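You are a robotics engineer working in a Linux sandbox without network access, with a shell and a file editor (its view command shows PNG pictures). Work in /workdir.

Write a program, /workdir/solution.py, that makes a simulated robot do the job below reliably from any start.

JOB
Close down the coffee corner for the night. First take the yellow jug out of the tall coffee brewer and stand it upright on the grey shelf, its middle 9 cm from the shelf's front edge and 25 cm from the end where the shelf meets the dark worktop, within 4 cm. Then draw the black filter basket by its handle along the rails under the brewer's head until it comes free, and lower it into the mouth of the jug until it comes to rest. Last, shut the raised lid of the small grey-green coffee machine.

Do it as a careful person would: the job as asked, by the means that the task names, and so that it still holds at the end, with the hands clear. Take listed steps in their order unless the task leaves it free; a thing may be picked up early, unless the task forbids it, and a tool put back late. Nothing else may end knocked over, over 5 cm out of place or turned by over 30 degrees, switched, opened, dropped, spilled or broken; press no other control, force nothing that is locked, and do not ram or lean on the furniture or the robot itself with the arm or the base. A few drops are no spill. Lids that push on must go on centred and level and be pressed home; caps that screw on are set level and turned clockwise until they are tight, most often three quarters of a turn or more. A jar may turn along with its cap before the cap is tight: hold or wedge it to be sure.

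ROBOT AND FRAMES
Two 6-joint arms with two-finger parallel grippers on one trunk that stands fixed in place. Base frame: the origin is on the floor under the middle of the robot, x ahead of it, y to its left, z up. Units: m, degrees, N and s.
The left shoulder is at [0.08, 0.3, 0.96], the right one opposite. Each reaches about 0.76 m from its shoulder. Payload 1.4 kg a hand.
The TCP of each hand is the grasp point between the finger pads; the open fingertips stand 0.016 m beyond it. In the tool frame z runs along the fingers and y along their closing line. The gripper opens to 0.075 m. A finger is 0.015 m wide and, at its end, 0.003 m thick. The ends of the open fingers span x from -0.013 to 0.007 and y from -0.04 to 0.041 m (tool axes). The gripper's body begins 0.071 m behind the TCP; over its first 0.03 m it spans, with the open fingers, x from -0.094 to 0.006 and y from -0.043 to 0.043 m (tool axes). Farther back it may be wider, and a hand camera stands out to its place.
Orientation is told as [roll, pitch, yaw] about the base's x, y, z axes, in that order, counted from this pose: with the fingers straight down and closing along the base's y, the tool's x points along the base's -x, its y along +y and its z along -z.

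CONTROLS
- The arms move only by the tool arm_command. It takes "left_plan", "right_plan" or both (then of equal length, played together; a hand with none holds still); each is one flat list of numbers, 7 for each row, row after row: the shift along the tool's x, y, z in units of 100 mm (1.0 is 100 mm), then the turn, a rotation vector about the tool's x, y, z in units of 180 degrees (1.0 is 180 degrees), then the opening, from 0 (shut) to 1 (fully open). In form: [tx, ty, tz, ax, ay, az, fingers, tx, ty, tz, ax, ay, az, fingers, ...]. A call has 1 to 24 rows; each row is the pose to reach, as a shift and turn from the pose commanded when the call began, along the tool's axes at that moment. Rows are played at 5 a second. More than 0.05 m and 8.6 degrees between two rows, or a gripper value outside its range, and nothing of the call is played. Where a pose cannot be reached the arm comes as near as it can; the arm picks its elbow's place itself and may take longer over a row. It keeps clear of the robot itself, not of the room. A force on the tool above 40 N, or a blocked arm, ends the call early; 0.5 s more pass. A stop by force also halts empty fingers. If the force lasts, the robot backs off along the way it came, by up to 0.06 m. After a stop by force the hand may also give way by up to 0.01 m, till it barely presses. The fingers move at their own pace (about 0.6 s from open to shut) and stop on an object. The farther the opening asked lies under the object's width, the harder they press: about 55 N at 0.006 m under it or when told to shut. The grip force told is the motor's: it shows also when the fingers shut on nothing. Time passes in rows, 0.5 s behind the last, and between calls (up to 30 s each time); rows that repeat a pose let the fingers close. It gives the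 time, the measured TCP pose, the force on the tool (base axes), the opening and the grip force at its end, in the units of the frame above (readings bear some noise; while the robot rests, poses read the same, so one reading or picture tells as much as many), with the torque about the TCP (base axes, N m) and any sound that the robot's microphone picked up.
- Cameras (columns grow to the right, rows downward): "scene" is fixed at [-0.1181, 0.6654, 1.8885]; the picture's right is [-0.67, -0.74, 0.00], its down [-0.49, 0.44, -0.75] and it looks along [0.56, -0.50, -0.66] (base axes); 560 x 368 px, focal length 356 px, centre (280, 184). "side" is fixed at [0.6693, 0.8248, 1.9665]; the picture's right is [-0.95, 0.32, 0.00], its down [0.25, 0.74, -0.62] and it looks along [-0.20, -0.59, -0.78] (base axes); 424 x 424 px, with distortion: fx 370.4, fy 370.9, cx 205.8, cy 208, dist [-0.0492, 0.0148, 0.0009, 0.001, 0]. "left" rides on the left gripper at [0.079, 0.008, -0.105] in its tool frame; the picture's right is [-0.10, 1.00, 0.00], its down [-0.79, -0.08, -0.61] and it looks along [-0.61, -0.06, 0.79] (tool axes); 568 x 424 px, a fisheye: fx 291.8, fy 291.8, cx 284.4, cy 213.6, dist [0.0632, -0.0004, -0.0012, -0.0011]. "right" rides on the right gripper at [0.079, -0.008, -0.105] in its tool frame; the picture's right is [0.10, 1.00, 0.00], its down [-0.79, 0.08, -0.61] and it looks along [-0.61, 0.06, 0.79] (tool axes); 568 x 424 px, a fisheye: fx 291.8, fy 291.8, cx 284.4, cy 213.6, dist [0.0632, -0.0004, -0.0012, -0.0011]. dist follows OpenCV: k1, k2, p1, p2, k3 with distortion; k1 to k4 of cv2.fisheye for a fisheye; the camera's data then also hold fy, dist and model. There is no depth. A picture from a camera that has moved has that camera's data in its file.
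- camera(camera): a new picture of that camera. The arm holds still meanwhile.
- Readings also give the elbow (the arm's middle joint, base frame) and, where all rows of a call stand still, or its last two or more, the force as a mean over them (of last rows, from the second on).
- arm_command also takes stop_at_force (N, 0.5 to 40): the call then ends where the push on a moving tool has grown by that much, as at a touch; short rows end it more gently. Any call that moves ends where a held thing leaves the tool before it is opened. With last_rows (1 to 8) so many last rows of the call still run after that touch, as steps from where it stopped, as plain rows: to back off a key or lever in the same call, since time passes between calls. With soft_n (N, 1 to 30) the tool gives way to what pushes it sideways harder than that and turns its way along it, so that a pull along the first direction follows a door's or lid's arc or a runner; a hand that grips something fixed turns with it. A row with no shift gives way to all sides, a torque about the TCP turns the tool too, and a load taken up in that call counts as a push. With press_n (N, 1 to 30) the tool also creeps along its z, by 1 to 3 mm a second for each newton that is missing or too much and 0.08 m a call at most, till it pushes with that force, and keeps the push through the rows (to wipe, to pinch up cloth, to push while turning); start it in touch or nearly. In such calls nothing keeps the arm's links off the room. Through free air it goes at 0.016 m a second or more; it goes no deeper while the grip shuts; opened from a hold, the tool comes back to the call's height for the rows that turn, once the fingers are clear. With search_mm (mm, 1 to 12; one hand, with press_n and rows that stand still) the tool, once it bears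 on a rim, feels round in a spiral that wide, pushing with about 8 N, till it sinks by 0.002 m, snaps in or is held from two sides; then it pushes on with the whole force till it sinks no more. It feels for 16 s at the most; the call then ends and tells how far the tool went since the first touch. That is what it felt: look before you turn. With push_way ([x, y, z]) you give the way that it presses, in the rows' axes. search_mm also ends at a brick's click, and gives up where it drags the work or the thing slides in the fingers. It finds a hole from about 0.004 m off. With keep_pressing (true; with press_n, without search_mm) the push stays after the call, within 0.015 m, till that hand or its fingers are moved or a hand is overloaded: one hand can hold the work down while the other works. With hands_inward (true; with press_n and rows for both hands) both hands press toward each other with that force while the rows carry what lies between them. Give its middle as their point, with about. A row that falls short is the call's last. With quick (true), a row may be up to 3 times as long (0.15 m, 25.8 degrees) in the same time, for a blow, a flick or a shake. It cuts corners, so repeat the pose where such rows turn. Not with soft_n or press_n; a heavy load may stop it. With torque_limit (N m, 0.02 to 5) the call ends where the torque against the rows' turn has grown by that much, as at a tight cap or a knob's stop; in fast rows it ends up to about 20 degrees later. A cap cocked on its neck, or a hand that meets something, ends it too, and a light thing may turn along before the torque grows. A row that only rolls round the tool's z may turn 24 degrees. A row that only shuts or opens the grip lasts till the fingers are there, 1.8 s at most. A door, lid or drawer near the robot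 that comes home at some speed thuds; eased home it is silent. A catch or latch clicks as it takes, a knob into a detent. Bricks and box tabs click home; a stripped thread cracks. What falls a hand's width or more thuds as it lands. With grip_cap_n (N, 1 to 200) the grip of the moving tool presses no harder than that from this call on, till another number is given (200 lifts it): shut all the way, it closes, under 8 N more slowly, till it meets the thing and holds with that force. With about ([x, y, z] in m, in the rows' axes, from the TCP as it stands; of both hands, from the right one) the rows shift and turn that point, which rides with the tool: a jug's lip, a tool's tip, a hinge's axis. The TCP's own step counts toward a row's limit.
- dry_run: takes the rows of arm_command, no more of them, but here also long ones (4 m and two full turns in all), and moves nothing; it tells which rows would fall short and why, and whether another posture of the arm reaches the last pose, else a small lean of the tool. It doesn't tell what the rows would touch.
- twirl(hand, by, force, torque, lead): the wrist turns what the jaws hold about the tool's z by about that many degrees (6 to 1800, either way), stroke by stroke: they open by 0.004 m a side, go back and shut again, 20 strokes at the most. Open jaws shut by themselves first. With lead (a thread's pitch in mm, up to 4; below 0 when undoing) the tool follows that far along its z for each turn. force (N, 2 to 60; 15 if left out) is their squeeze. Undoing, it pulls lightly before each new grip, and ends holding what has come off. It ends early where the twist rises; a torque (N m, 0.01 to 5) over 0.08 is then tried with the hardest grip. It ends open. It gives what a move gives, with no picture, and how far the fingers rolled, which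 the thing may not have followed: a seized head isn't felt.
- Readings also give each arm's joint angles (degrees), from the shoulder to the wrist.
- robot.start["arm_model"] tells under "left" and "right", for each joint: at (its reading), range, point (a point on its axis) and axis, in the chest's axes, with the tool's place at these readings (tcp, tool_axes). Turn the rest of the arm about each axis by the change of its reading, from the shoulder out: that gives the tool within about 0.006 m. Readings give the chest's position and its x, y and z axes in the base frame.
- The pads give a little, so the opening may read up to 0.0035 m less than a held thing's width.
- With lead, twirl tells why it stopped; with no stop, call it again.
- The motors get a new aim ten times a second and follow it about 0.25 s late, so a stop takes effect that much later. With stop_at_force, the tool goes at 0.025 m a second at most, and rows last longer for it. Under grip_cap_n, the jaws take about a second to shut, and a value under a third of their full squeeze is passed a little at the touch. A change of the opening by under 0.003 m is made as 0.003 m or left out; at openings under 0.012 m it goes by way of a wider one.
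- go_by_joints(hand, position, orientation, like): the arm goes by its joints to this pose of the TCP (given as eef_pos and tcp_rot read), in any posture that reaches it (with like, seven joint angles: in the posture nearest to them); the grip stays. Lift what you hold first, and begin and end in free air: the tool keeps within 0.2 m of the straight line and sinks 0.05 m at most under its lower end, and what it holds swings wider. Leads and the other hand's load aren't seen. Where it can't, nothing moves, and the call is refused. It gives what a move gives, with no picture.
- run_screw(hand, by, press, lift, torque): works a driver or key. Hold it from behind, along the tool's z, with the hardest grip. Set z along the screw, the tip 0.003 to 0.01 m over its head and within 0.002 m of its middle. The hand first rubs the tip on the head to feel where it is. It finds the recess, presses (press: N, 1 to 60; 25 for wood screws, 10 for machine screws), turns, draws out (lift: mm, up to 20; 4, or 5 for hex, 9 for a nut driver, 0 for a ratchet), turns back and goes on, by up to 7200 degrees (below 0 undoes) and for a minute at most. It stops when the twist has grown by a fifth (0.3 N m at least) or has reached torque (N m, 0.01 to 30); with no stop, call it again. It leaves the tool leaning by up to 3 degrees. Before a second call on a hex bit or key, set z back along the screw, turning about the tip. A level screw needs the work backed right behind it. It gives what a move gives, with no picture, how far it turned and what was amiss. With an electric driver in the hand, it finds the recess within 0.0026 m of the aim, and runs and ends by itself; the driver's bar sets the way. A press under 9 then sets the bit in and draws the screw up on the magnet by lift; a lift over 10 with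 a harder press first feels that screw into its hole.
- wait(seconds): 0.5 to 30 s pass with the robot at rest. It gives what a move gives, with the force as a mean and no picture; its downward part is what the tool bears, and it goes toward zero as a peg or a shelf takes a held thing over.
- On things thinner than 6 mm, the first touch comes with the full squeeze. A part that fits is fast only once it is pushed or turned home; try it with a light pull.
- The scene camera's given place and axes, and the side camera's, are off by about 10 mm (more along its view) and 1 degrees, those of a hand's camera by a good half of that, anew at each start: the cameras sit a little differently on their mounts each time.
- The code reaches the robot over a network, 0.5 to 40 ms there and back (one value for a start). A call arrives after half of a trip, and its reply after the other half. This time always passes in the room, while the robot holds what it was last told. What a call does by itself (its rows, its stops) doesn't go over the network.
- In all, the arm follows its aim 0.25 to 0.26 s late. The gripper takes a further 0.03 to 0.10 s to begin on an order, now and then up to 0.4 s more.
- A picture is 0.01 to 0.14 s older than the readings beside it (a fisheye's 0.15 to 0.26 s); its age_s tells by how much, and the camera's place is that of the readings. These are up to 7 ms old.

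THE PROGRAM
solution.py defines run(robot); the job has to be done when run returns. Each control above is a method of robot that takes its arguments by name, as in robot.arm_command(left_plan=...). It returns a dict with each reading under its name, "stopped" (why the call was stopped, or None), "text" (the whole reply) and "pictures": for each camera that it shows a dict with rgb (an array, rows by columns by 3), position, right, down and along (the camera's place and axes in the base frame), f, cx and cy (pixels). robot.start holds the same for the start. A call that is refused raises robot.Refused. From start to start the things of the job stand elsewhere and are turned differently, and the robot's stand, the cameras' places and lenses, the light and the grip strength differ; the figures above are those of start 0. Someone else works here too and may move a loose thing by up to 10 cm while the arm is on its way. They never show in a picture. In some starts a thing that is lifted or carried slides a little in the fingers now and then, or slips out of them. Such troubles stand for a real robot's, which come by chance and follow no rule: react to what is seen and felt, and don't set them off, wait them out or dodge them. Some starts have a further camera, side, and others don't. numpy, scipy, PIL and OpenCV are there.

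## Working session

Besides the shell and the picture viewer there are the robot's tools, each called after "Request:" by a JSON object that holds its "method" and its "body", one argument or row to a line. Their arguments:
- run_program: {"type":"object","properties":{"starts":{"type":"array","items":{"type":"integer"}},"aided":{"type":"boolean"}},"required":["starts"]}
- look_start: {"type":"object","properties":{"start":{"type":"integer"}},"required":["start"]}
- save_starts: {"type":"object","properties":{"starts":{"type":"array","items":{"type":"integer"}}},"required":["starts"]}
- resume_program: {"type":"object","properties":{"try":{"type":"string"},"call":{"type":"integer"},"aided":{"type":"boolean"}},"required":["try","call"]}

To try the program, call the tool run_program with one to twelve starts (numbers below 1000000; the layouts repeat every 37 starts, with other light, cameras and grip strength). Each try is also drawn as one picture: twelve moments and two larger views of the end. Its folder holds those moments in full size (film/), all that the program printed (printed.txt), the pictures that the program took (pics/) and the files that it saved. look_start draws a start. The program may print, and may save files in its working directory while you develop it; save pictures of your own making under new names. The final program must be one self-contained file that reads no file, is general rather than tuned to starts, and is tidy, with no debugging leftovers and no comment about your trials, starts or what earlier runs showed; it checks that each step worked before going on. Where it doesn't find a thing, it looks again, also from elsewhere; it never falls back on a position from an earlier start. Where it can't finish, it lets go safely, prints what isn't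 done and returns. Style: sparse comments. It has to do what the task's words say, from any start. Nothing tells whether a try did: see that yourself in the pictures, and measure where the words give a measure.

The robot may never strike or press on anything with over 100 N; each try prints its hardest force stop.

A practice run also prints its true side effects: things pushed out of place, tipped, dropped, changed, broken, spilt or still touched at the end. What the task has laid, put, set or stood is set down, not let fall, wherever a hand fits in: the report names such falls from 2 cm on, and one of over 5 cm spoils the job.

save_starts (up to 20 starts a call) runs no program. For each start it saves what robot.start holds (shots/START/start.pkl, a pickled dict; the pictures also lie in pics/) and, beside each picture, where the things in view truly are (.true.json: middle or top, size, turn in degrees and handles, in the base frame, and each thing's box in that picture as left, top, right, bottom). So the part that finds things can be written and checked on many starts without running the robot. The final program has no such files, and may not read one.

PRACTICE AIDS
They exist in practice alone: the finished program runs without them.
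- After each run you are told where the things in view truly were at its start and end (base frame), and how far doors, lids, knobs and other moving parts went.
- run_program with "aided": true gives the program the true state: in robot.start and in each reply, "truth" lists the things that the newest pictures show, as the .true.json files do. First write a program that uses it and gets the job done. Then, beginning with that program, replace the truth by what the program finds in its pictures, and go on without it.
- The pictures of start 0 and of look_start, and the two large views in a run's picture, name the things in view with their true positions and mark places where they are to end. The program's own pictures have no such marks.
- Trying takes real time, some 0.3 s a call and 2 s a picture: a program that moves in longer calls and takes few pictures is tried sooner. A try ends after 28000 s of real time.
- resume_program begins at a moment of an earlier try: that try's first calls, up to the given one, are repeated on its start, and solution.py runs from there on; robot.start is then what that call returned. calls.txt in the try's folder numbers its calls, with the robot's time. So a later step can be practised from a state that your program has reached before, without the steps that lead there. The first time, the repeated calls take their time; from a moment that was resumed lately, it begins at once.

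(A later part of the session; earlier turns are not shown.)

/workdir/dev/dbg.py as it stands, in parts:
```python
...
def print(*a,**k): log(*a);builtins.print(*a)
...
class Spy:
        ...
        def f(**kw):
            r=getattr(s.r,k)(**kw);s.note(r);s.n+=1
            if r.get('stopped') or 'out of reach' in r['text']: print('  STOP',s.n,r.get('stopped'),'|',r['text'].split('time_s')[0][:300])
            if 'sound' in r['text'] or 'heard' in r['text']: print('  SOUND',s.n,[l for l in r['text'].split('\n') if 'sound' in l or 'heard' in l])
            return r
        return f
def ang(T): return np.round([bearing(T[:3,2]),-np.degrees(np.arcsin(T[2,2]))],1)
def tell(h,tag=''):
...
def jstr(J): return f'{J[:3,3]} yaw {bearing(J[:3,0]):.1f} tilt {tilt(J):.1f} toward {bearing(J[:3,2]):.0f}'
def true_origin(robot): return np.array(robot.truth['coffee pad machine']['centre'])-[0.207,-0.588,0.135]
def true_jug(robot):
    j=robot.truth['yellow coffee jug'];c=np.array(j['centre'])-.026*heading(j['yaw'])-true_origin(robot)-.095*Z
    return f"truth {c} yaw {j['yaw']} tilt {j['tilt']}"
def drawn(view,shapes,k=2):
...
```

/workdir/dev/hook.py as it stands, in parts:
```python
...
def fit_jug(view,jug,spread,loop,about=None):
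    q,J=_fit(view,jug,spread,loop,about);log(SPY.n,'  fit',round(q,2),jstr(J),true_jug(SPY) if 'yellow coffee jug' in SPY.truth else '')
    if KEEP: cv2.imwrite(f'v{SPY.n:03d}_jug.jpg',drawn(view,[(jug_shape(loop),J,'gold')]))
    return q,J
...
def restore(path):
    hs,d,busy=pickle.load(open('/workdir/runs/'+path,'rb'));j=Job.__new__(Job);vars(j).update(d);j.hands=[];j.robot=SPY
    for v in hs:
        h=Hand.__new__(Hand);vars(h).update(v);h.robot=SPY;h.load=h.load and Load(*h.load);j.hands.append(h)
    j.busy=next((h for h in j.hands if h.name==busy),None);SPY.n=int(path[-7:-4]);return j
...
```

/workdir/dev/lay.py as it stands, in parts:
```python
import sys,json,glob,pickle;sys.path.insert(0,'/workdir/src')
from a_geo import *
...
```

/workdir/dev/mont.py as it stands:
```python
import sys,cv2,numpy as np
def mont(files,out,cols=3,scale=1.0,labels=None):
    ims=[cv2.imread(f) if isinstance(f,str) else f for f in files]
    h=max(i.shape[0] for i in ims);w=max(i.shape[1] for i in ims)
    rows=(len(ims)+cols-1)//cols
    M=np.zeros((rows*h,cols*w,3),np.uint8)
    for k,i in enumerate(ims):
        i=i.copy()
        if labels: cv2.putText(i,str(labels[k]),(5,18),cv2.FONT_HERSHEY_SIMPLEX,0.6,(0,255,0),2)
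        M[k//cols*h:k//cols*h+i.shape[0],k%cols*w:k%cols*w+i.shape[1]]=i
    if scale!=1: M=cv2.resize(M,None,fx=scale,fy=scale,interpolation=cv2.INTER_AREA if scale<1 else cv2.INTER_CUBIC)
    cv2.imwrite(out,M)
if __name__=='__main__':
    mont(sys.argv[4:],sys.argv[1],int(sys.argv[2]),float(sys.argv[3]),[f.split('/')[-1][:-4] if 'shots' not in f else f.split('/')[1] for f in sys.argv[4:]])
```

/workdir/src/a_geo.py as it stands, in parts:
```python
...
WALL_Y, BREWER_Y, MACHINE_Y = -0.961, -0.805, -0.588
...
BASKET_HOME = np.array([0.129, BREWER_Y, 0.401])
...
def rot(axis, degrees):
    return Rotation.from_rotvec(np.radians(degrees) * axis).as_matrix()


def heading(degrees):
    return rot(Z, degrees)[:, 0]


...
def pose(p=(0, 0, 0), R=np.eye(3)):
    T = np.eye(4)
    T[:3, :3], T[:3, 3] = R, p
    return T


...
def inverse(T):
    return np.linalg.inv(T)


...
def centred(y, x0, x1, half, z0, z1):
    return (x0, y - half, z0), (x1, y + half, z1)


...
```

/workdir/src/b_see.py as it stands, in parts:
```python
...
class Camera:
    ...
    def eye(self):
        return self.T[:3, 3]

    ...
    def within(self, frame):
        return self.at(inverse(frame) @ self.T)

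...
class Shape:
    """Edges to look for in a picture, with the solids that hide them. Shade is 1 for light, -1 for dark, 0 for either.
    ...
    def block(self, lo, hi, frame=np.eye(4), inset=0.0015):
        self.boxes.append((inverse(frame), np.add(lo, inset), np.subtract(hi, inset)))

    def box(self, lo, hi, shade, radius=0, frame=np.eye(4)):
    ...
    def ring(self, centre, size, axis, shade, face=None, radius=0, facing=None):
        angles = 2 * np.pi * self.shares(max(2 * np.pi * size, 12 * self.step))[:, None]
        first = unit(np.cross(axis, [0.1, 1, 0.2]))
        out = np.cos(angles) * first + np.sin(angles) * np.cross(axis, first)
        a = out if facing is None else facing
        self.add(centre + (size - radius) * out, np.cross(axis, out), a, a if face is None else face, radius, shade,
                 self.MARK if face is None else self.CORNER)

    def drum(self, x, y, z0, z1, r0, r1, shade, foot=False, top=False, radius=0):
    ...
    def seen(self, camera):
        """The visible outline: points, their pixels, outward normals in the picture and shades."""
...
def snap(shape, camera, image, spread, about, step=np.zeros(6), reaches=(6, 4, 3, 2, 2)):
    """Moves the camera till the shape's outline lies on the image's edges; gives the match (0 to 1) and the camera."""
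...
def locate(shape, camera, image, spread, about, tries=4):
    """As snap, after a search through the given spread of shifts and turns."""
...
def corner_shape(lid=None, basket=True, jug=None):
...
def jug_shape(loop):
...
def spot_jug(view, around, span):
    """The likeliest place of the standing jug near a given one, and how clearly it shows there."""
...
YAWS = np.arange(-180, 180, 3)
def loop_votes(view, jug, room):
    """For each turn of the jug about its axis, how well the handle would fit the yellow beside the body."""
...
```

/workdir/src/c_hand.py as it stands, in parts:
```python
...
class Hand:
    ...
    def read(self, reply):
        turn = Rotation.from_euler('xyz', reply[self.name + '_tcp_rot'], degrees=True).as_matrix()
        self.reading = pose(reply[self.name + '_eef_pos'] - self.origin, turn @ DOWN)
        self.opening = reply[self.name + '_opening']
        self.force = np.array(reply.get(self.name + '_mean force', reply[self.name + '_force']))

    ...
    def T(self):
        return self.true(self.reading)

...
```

View /workdir/dev/m.png

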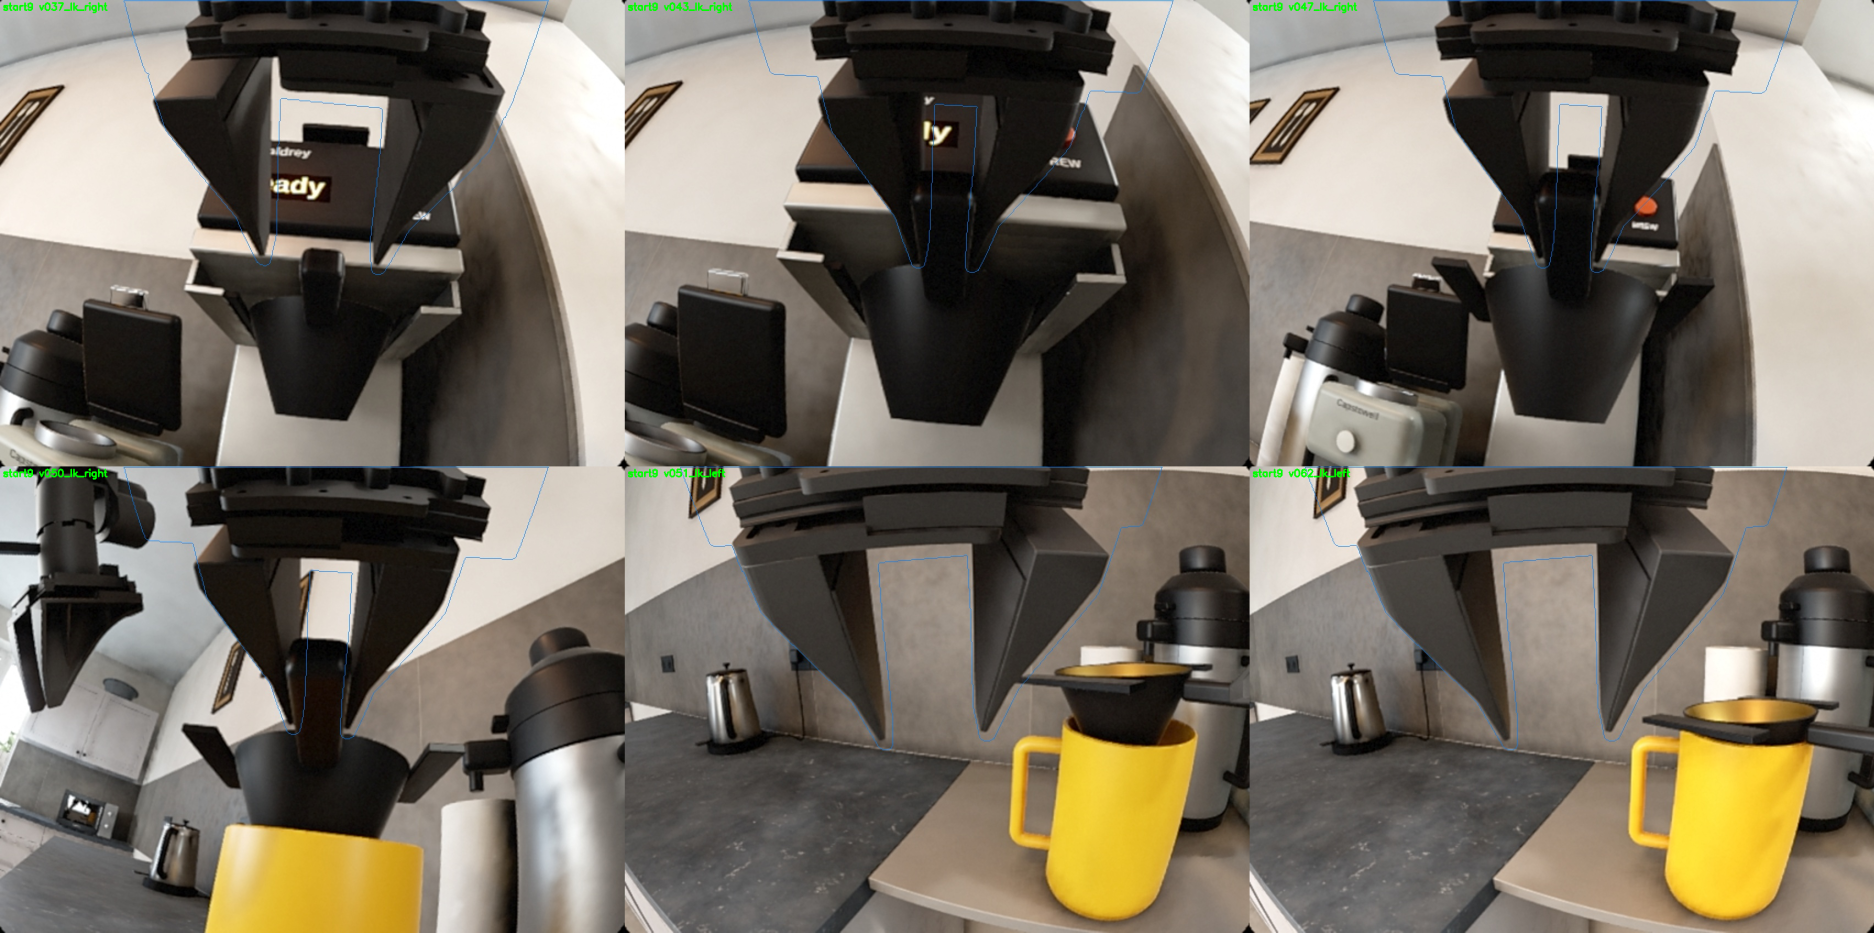

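```bash
cd /workdir; cat > dev/vw.py <<'E'
import sys,pickle,glob,time;sys.path.insert(0,'/workdir/src');sys.path.insert(0,'/workdir/dev')
from d_plan import *
from mont import mont
np.set_printoptions(precision=3,suppress=True,linewidth=170)
def loadv(f):
    d=pickle.load(open(f if f[0]=='/' else '/workdir/runs/'+f,'rb'));T=d['T']
    pic=dict(rgb=d['rgb'],f=d['focal'][0],fy=d['focal'][1],cx=d['centre'][0],cy=d['centre'][1],model='fisheye' if d['fisheye'] else None,dist=d['dist'],position=T[:3,3],right=T[:3,0],down=T[:3,1],along=T[:3,2])
    v=Camera(pic,T);v.blind=np.unpackbits(d['blind'])[:v.blind.size].reshape(v.blind.shape);return v,d
src=open('/workdir/dev/dbg.py').read();exec(src[src.index('def ang('):])
E
cat > dev/bk.py <<'E'
from vw import *
P=dict(r0=.0297,r1=.0588,z0=-.071,z1=-.001,ex0=-.045,ex1=.045,ey0=.058,ey1=.085,ez0=.003,ez1=.008,hx=-.151,hy=.011,hz0=-.009,hz1=.009,rr=.062,rz=.008)
def shape(p):
    s=Shape(.004,plain=True)
    s.drum(0,0,p['z0'],p['z1'],p['r0'],p['r1'],-1,foot=True)
    s.drums.append((0,0,p['z1'],p['rz'],p['rr']-.002,p['rr']-.002))
    s.ring((0,0,p['rz']/2),p['rr'],Z,-1,-Z)
    for sg in(1,-1): s.box(*centred(sg*(p['ey0']+p['ey1'])/2,p['ex0'],p['ex1'],(p['ey1']-p['ey0'])/2,p['ez0'],p['ez1']),-1)
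    s.box(*centred(0,p['hx'],-.056,p['hy'],p['hz0'],p['hz1']),-1,.004)
    return s
V=[]
for f in('037_lk_right','043_lk_right','047_lk_right','050_lk_right','051_lk_left','062_lk_left'):
    v,d=loadv(f'010_start9/v{f}.pkl')
    if d['load'] is not None: B=d['hand']@d['load']
    elif 'right' in f: B=pose(BASKET_HOME)
    else: B=pose((.081,-.262,.245 if '51' in f else .2),rot(Z,50))
    m,fv=locate(shape(P),v.within(B),v.grey,[.006]*3+[.04]*3 if 'right' in f else [.012]*3+[.05]*3,np.zeros(3));print(f,round(m,2),(inverse(B)@v.T@inverse(fv.T))[:3,3]);V.append(fv)
def score(p,upd=False):
    s=shape(p);t=0
    for k,v in enumerate(V):
        m,fv=snap(s,v,v.grey,np.array([.003]*3+[.02]*3),np.zeros(3),reaches=(3,2));t+=m
        if upd: V[k]=fv
    return t
best=score(P,True)
for st in(.003,.0015,.0015,.0007):
    for k in P:
        if k in('r1','z1'): continue
        for sg in(1,-1):
            while True:
                q=dict(P);q[k]+=sg*st;t=score(q)
                if t>best+.004: P,best=q,t
                else: break
    best=score(P,True);print(round(best/len(V),3),{k:round(v,4) for k,v in P.items()})
mont([drawn(v,[(shape(P),np.eye(4),'grey')])[250:,250:950] if k<4 else drawn(v,[(shape(P),np.eye(4),'grey')])[250:,436:] for k,v in enumerate(V)],'/workdir/dev/m.png',3,.9)
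E
cd dev; python bk.py
```

```text
037_lk_right 0.38 [0.007 0.003 0.004]
043_lk_right 0.39 [ 0.003  0.005 -0.001]
047_lk_right 0.49 [-0.008  0.001  0.001]
050_lk_right 0.46 [-0.009  0.001  0.002]
051_lk_left 0.47 [ 0.004  0.014 -0.032]
062_lk_left 0.34 [-0.     0.007 -0.02 ]
0.481 {'r0': 0.0297, 'r1': 0.0588, 'z0': -0.071, 'z1': -0.001, 'ex0': -0.045, 'ex1': 0.048, 'ey0': 0.049, 'ey1': 0.085, 'ez0': 0.003, 'ez1': 0.008, 'hx': -0.151, 'hy': 0.011, 'hz0': -0.009, 'hz1': 0.006, 'rr': 0.08, 'rz': 0.005}
0.496 {'r0': 0.0297, 'r1': 0.0588, 'z0': -0.0725, 'z1': -0.001, 'ex0': -0.0465, 'ex1': 0.048, 'ey0': 0.049, 'ey1': 0.085, 'ez0': 0.003, 'ez1': 0.008, 'hx': -0.151, 'hy': 0.011, 'hz0': -0.009, 'hz1': 0.006, 'rr': 0.0815, 'rz': 0.0065}
0.517 {'r0': 0.0297, 'r1': 0.0588, 'z0': -0.074, 'z1': -0.001, 'ex0': -0.048, 'ex1': 0.048, 'ey0': 0.049, 'ey1': 0.085, 'ez0': 0.003, 'ez1': 0.008, 'hx': -0.151, 'hy': 0.0125, 'hz0': -0.009, 'hz1': 0.006, 'rr': 0.0815, 'rz': 0.0065}
0.527 {'r0': 0.029, 'r1': 0.0588, 'z0': -0.074, 'z1': -0.001, 'ex0': -0.048, 'ex1': 0.0487, 'ey0': 0.0483, 'ey1': 0.085, 'ez0': 0.003, 'ez1': 0.008, 'hx': -0.151, 'hy': 0.0125, 'hz0': -0.009, 'hz1': 0.006, 'rr': 0.0822, 'rz': 0.0065}
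```

View /workdir/dev/m.png

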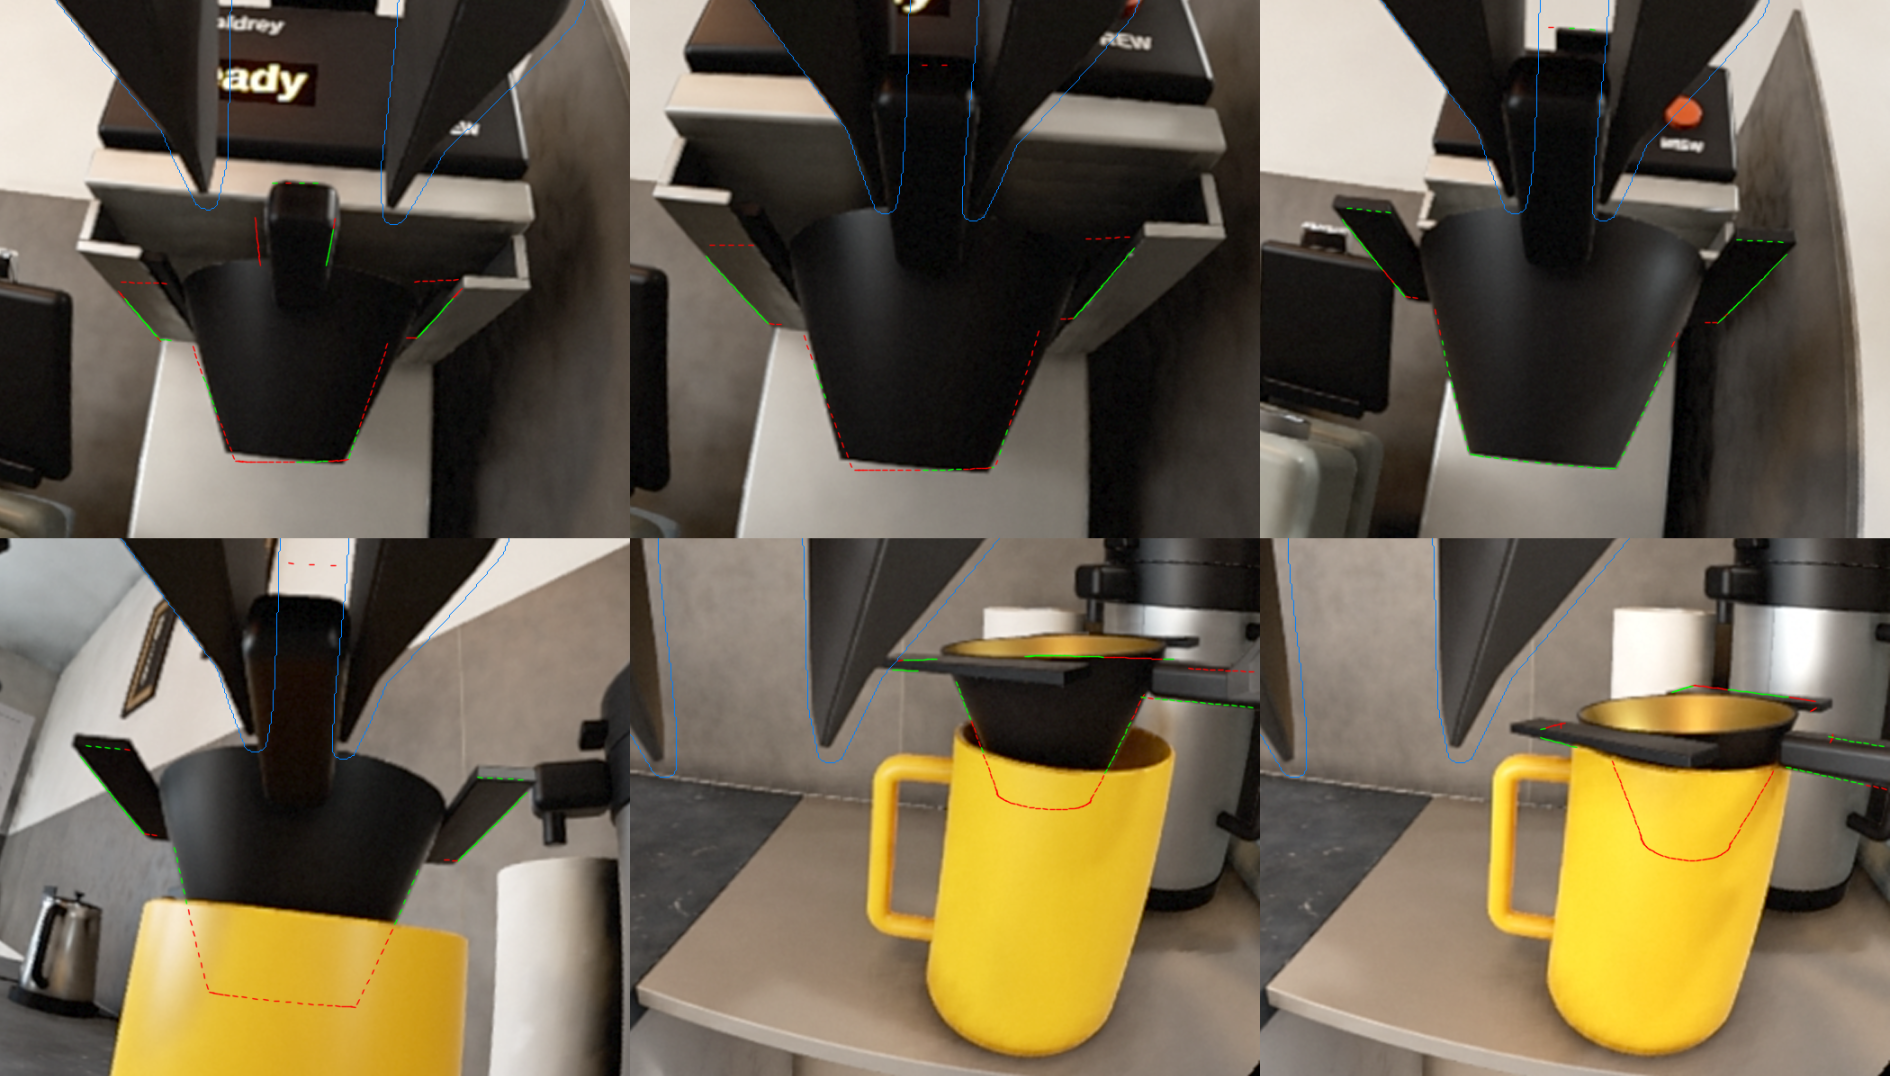

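```bash
cd /workdir; cat > dev/bk.py <<'E'
from vw import *
P=dict(r0=.0297,r1=.0645,z0=-.071,z1=.013,ex0=-.05,ex1=.05,ey0=.062,ey1=.085,ez0=.003,ez1=.009,hx=-.151,hy=.011,hz0=-.009,hz1=.009)
def shape(p,k):
    s=Shape(.004,plain=True)
    s.drum(0,0,p['z0'],p['z1'],p['r0'],p['r1'],-1,foot=True,top=True)
    for sg in(1,-1): 
        b=centred(sg*(p['ey0']+p['ey1'])/2,p['ex0'],p['ex1'],(p['ey1']-p['ey0'])/2,p['ez0'],p['ez1'])
        s.box(*b,-1) if k>1 else s.block(*b)
    b=centred(0,p['hx'],-.056,p['hy'],p['hz0'],p['hz1'])
    s.box(*b,-1,.004) if k in(0,4,5) else s.block(*b,inset=-.002)
    if k>2: s.drums.append((0,0,-.3,[-.045,-.045,-.008][k-3],.068,.068))
    return s
V=[]
for k,f in enumerate(('037_lk_right','043_lk_right','047_lk_right','050_lk_right','051_lk_left','062_lk_left')):
    v,d=loadv(f'010_start9/v{f}.pkl')
    if d['load'] is not None: B=d['hand']@d['load']
    elif 'right' in f: B=pose(BASKET_HOME)
    else:
        m,J=fit_jug(v,pose((.081,-.262,0),rot(Z,90)),[.015]*3+[.04]*3,True);print('jug',m,J[:3,3]);v=v.within(J@inverse(pose((.081,-.262,0),rot(Z,90))))
        B=pose((.081,-.262,.24 if '51' in f else .197),rot(Z,50))
    m,fv=locate(shape(P,k),v.within(B),v.grey,[.005]*3+[.03]*3,np.zeros(3));print(f,round(m,2),(inverse(B)@v.T@inverse(fv.T))[:3,3]);V.append((fv,v,B))
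def score(p,upd=False):
    t=0
    for k,(fv,v,B) in enumerate(V):
        m,fv=snap(shape(p,k),fv,v.grey,np.array([.002]*3+[.015]*3),np.zeros(3),reaches=(3,2));t+=m*len(shape(p,k).seen(fv)[0])**.3
        if upd: V[k]=fv,v,B;print(round(m,2),end=' ')
    return t
best=score(P,True)
for st in(.002,.001,.001,.0005):
    for k in P:
        for sg in(1,-1):
            while True:
                q=dict(P);q[k]+=sg*st;t=score(q)
                if t>best+.02: P,best=q,t
                else: break
    best=score(P,True);print({k:round(v,4) for k,v in P.items()})
for fv,v,B in V: D=inverse(B)@v.T@inverse(fv.T);print(D[:3,3],Rotation.from_matrix(D[:3,:3]).as_rotvec(degrees=True))
mont([drawn(v,[(shape(P,k),np.eye(4),'grey')])[250:,250:950] if k<4 else drawn(v,[(shape(P,k),np.eye(4),'grey')],4)[600:1200,1450:2150] for k,(v,_,_) in enumerate(V)],'/workdir/dev/m.png',3,.9)
E
cd dev; python bk.py
```

```text
037_lk_right 0.62 [-0.003 -0.     0.002]
043_lk_right 0.59 [-0.003  0.001 -0.002]
047_lk_right 0.46 [-0.002  0.    -0.   ]
050_lk_right 0.57 [-0.     0.002  0.002]
jug 0.7419165536831694 [ 0.06  -0.255 -0.014]
051_lk_left 0.46 [ 0.008  0.006 -0.012]
jug 0.6590248538306765 [ 0.06  -0.248 -0.015]
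062_lk_left 0.45 [-0.003 -0.005 -0.001]
0.61 0.59 0.47 0.57 0.53 0.47 0.59 0.54 0.63 0.78 0.55 0.54 {'r0': 0.0297, 'r1': 0.0645, 'z0': -0.071, 'z1': 0.011, 'ex0': -0.052, 'ex1': 0.054, 'ey0': 0.062, 'ey1': 0.083, 'ez0': 0.003, 'ez1': 0.009, 'hx': -0.151, 'hy': 0.009, 'hz0': -0.009, 'hz1': 0.007}
0.64 0.57 0.69 0.8 0.56 0.57 {'r0': 0.0287, 'r1': 0.0645, 'z0': -0.072, 'z1': 0.011, 'ex0': -0.052, 'ex1': 0.054, 'ey0': 0.062, 'ey1': 0.083, 'ez0': 0.003, 'ez1': 0.009, 'hx': -0.151, 'hy': 0.01, 'hz0': -0.01, 'hz1': 0.007}
0.69 0.58 0.72 0.79 0.56 0.58 {'r0': 0.0297, 'r1': 0.0645, 'z0': -0.072, 'z1': 0.011, 'ex0': -0.052, 'ex1': 0.054, 'ey0': 0.062, 'ey1': 0.083, 'ez0': 0.003, 'ez1': 0.009, 'hx': -0.151, 'hy': 0.01, 'hz0': -0.01, 'hz1': 0.007}
0.68 0.59 0.75 0.8 0.56 0.59 {'r0': 0.0292, 'r1': 0.0645, 'z0': -0.072, 'z1': 0.011, 'ex0': -0.052, 'ex1': 0.054, 'ey0': 0.062, 'ey1': 0.083, 'ez0': 0.003, 'ez1': 0.009, 'hx': -0.151, 'hy': 0.01, 'hz0': -0.01, 'hz1': 0.007}
[-0.004 -0.     0.003] [0.486 0.775 0.058]
[-0.005  0.    -0.001] [-0.222 -0.06  -0.066]
[-0.005  0.001  0.001] [ 0.329 -0.678 -0.757]
[-0.005  0.001  0.001] [ 0.271 -0.797 -0.426]
[ 0.009  0.005 -0.012] [3.268 5.587 0.133]
[-0.002 -0.004 -0.   ] [-2.193  3.626 -0.683]
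```

View /workdir/dev/m.png

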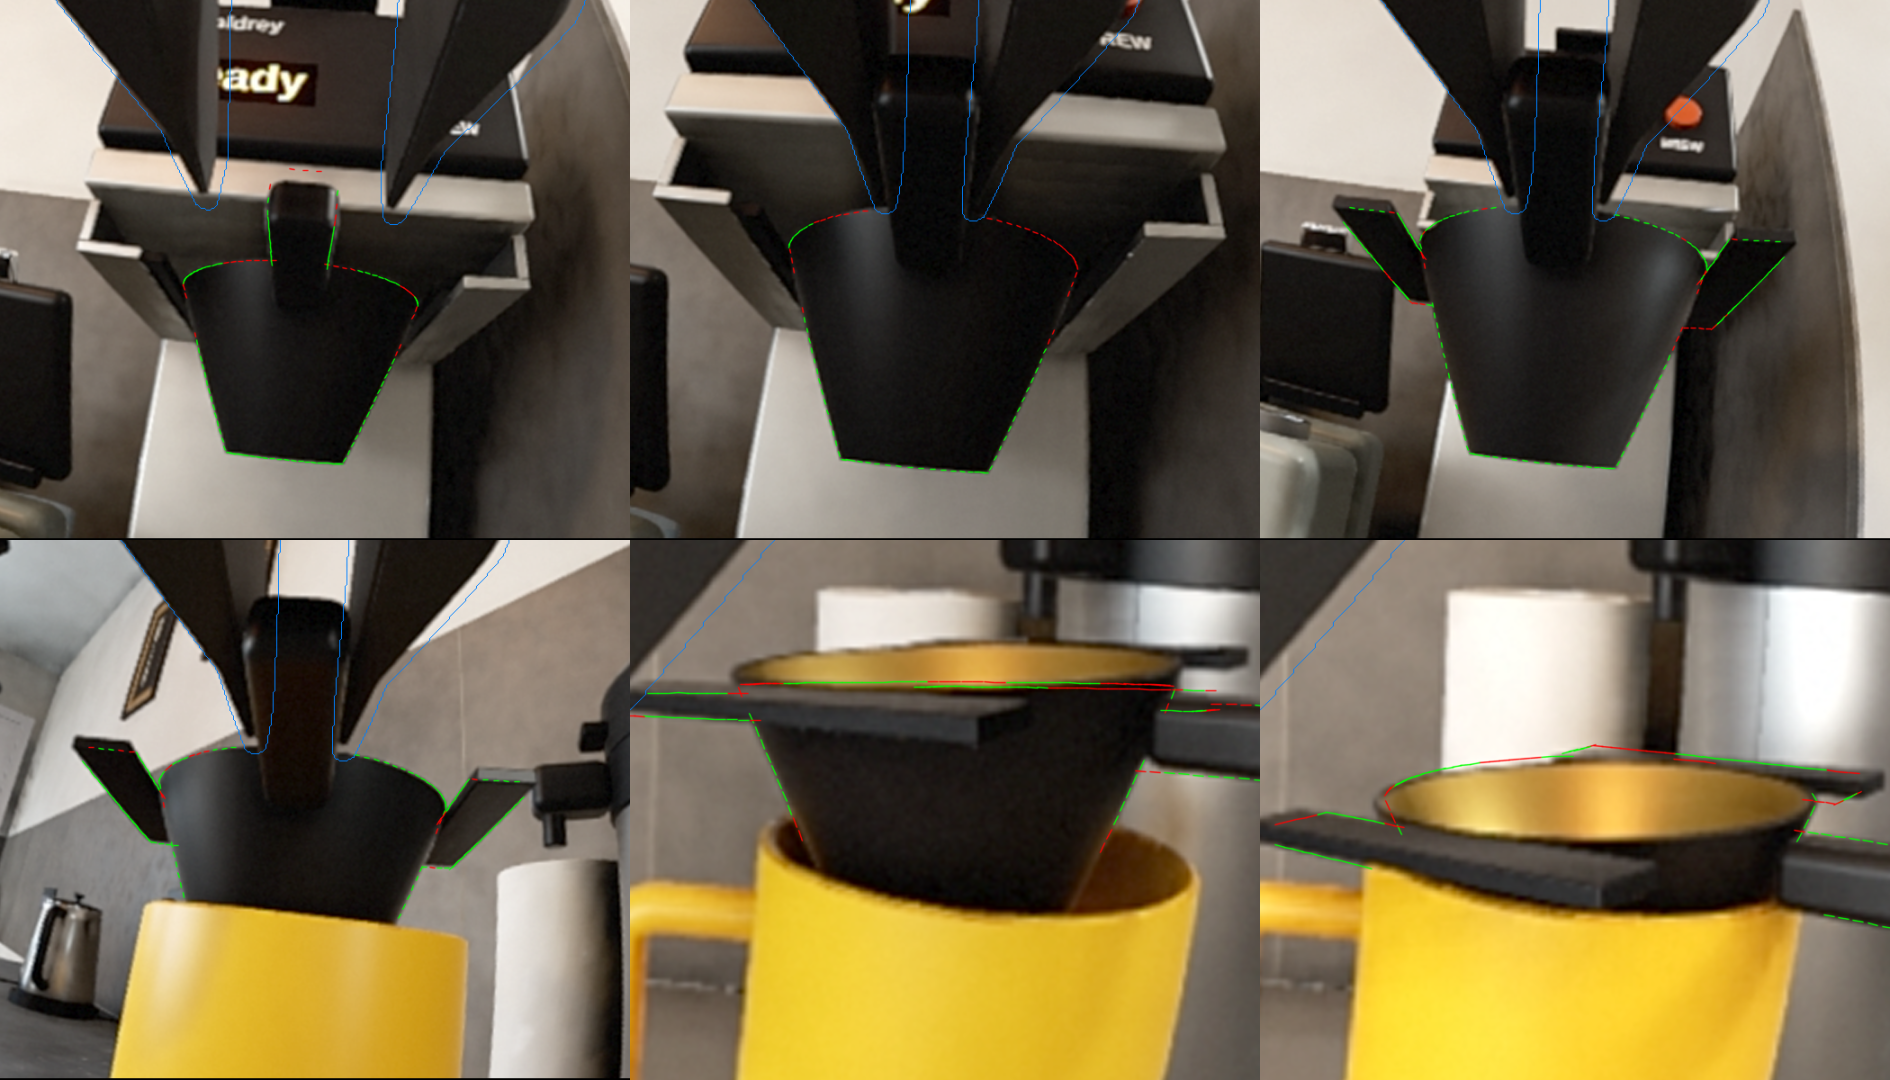

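```bash
cd /workdir; grep -v "^[0-9]* err" runs/010_start26/printed.txt | cut -c1-200 | head -30; ls runs/010_start26/*.pkl; cat > dev/hv.py <<'E'
from vw import *
ims=[]
for f in sorted(glob.glob('/workdir/runs/010_start26/v*_al_*.pkl'))[2:]:
    v,d=loadv(f);j=d['truth']['yellow coffee jug'];o=np.array(d['truth']['coffee pad machine']['centre'])-[0.207,-0.588,0.135]
    s,foot=spot_jug(v,np.array([.12,BREWER_Y,0]),.2);m,J=fit_jug(v,pose(foot),[0.008, 0.008, 0.001, 0.004, 0.004, 0.001],False)
    vt=loop_votes(v,pose(J[:3,3]),corner_shape(60));print(f[-18:],round(m,2),J[:3,3],np.array(j['centre'])-.026*heading(j['yaw'])-o,j['yaw']);print(dict(zip(YAWS[35:85:2],np.round(vt[35:85:2]).astype(int))).__repr__().replace('np.int64',''))
    ims.append(drawn(v,[(jug_shape(True),pose(J[:3,3],rot(Z,j['yaw'])),'gold')]))
mont(ims,'/workdir/dev/m.png',2,.8)
E
cd dev; python hv.py
```

```text
-- get_bearings t 0.0
3 align left 0.7 shift [-12.4   5.6  -4.4] turn [ 3.2 -0.1 -1.4]
7 align right 0.58 shift [-12.8  -3.3 -10.5] turn [-1.9  2.9  1.3]
10 align right 0.56 shift [-12.4   3.3 -11.4] turn [-0.8  3.5  1.2]
10   fit 0.79 [ 0.074 -0.795  0.028] yaw 0.0 tilt 0.0 toward -79 truth [ 0.074 -0.795  0.028] yaw 5.0 tilt 0
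12 align right 0.68 shift [ -9.6  -3.3 -10.5] turn [-3.3  3.5  1.2]
12   fit 0.76 [ 0.1   -0.806  0.029] yaw -0.0 tilt 0.0 toward -171 truth [ 0.102 -0.807  0.028] yaw 5.0 tilt 0
14 align right 0.53 shift [-10.7   8.8  -7. ] turn [1.3 2.  1. ]
14   fit 0.66 [ 0.102 -0.807  0.028] yaw 0.0 tilt 0.0 toward -8 truth [ 0.102 -0.807  0.028] yaw 5.0 tilt 0
SURVEY [ 0.101 -0.807  0.028] yaw -39.0 tilt 0.0 toward 0
-- move_jug t 25.2
PLAN right rim az,dip [51. 20.] roll 0.0 G [-0.062  0.008  0.184] -> [ 0.07  -0.8    0.035] yaw -119.0 tilt 0.0 toward 0
-- take t 25.2
16 align right 0.65 shift [ -8.6   3.  -11.6] turn [-0.3  2.7  1. ]
-- refit_jug t 29.4
16   fit 0.37 [ 0.098 -0.814  0.028] yaw -50.5 tilt 0.1 toward -46 truth [ 0.102 -0.807  0.028] yaw 5.0 tilt 0
  !! refit_jug the jug is not where it was
  !! take the jug is not where it was
-- let_go t 29.4
17 grip 0.036 right p [ 0.004 -0.833  0.246] az,dip [51.1 21.8] lag [-2.7 -0.3 -2. ] F [-2.77 -0.02 -2.78] tq [0.03, 0.01, 0.03] open 0.0359 0.1
  !! move_jug the jug is not where it was
  !! move_jug the jug is not where it was
Traceback (most recent call last):
  File "solution.py", line 1286, in run
    try: (globals().get('test') or _run)(SPY)
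         ~~~~~~~~~~~~~~~~~~~~~~~~~~~~~~~^^^^^
  File "solution.py", line 1193, in run
    job.shelve_jug()
    ~~~~~~~~~~~~~~^^
  File "solution.py", line 1112, in shelve_jug
runs/010_start26/state014.pkl
runs/010_start26/v003_al_left.pkl
runs/010_start26/v003_lk_left.pkl
runs/010_start26/v007_al_right.pkl
runs/010_start26/v007_lk_right.pkl
runs/010_start26/v010_al_right.pkl
runs/010_start26/v010_lk_right.pkl
runs/010_start26/v012_al_right.pkl
runs/010_start26/v012_lk_right.pkl
runs/010_start26/v014_al_right.pkl
runs/010_start26/v014_lk_right.pkl
runs/010_start26/v016_al_right.pkl
runs/010_start26/v016_lk_right.pkl
/v010_al_right.pkl 0.79 [ 0.074 -0.795  0.028] [ 0.074 -0.795  0.123] 5.0
{(-75): (-11), (-69): (-11), (-63): (-11), (-57): (-11), (-51): (-11), (-45): (-11), (-39): (-10), (-33): (-8), (-27): (0), (-21): (0), (-15): (0), (-9): (0), (-3): (0), (3): (0), (9): (0), (15): (0), (21): (0), (27): (0), (33): (0), (39): (0), (45): (0), (51): (0), (57): (0), (63): (0), (69): (0)}
/v012_al_right.pkl 0.76 [ 0.1   -0.806  0.029] [ 0.102 -0.807  0.123] 5.0
{(-75): (-8), (-69): (0), (-63): (0), (-57): (0), (-51): (0), (-45): (0), (-39): (0), (-33): (0), (-27): (0), (-21): (0), (-15): (0), (-9): (0), (-3): (0), (3): (0), (9): (0), (15): (0), (21): (0), (27): (0), (33): (0), (39): (-10), (45): (-12), (51): (-12), (57): (-14), (63): (-14), (69): (-14)}
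/v014_al_right.pkl 0.66 [ 0.102 -0.807  0.028] [ 0.102 -0.807  0.123] 5.0
{(-75): (-4), (-69): (-4), (-63): (-4), (-57): (-12), (-51): (-11), (-45): (2), (-39): (3), (-33): (1), (-27): (-1), (-21): (-9), (-15): (-8), (-9): (0), (-3): (0), (3): (0), (9): (0), (15): (0), (21): (0), (27): (0), (33): (0), (39): (0), (45): (0), (51): (0), (57): (0), (63): (0), (69): (0)}
/v016_al_right.pkl 0.51 [ 0.115 -0.79   0.03 ] [ 0.102 -0.807  0.123] 5.0
{(-75): (0), (-69): (1), (-63): (1), (-57): (1), (-51): (3), (-45): (3), (-39): (3), (-33): (3), (-27): (-3), (-21): (7), (-15): (0), (-9): (0), (-3): (0), (3): (0), (9): (0), (15): (0), (21): (0), (27): (0), (33): (0), (39): (0), (45): (0), (51): (0), (57): (0), (63): (0), (69): (0)}
```

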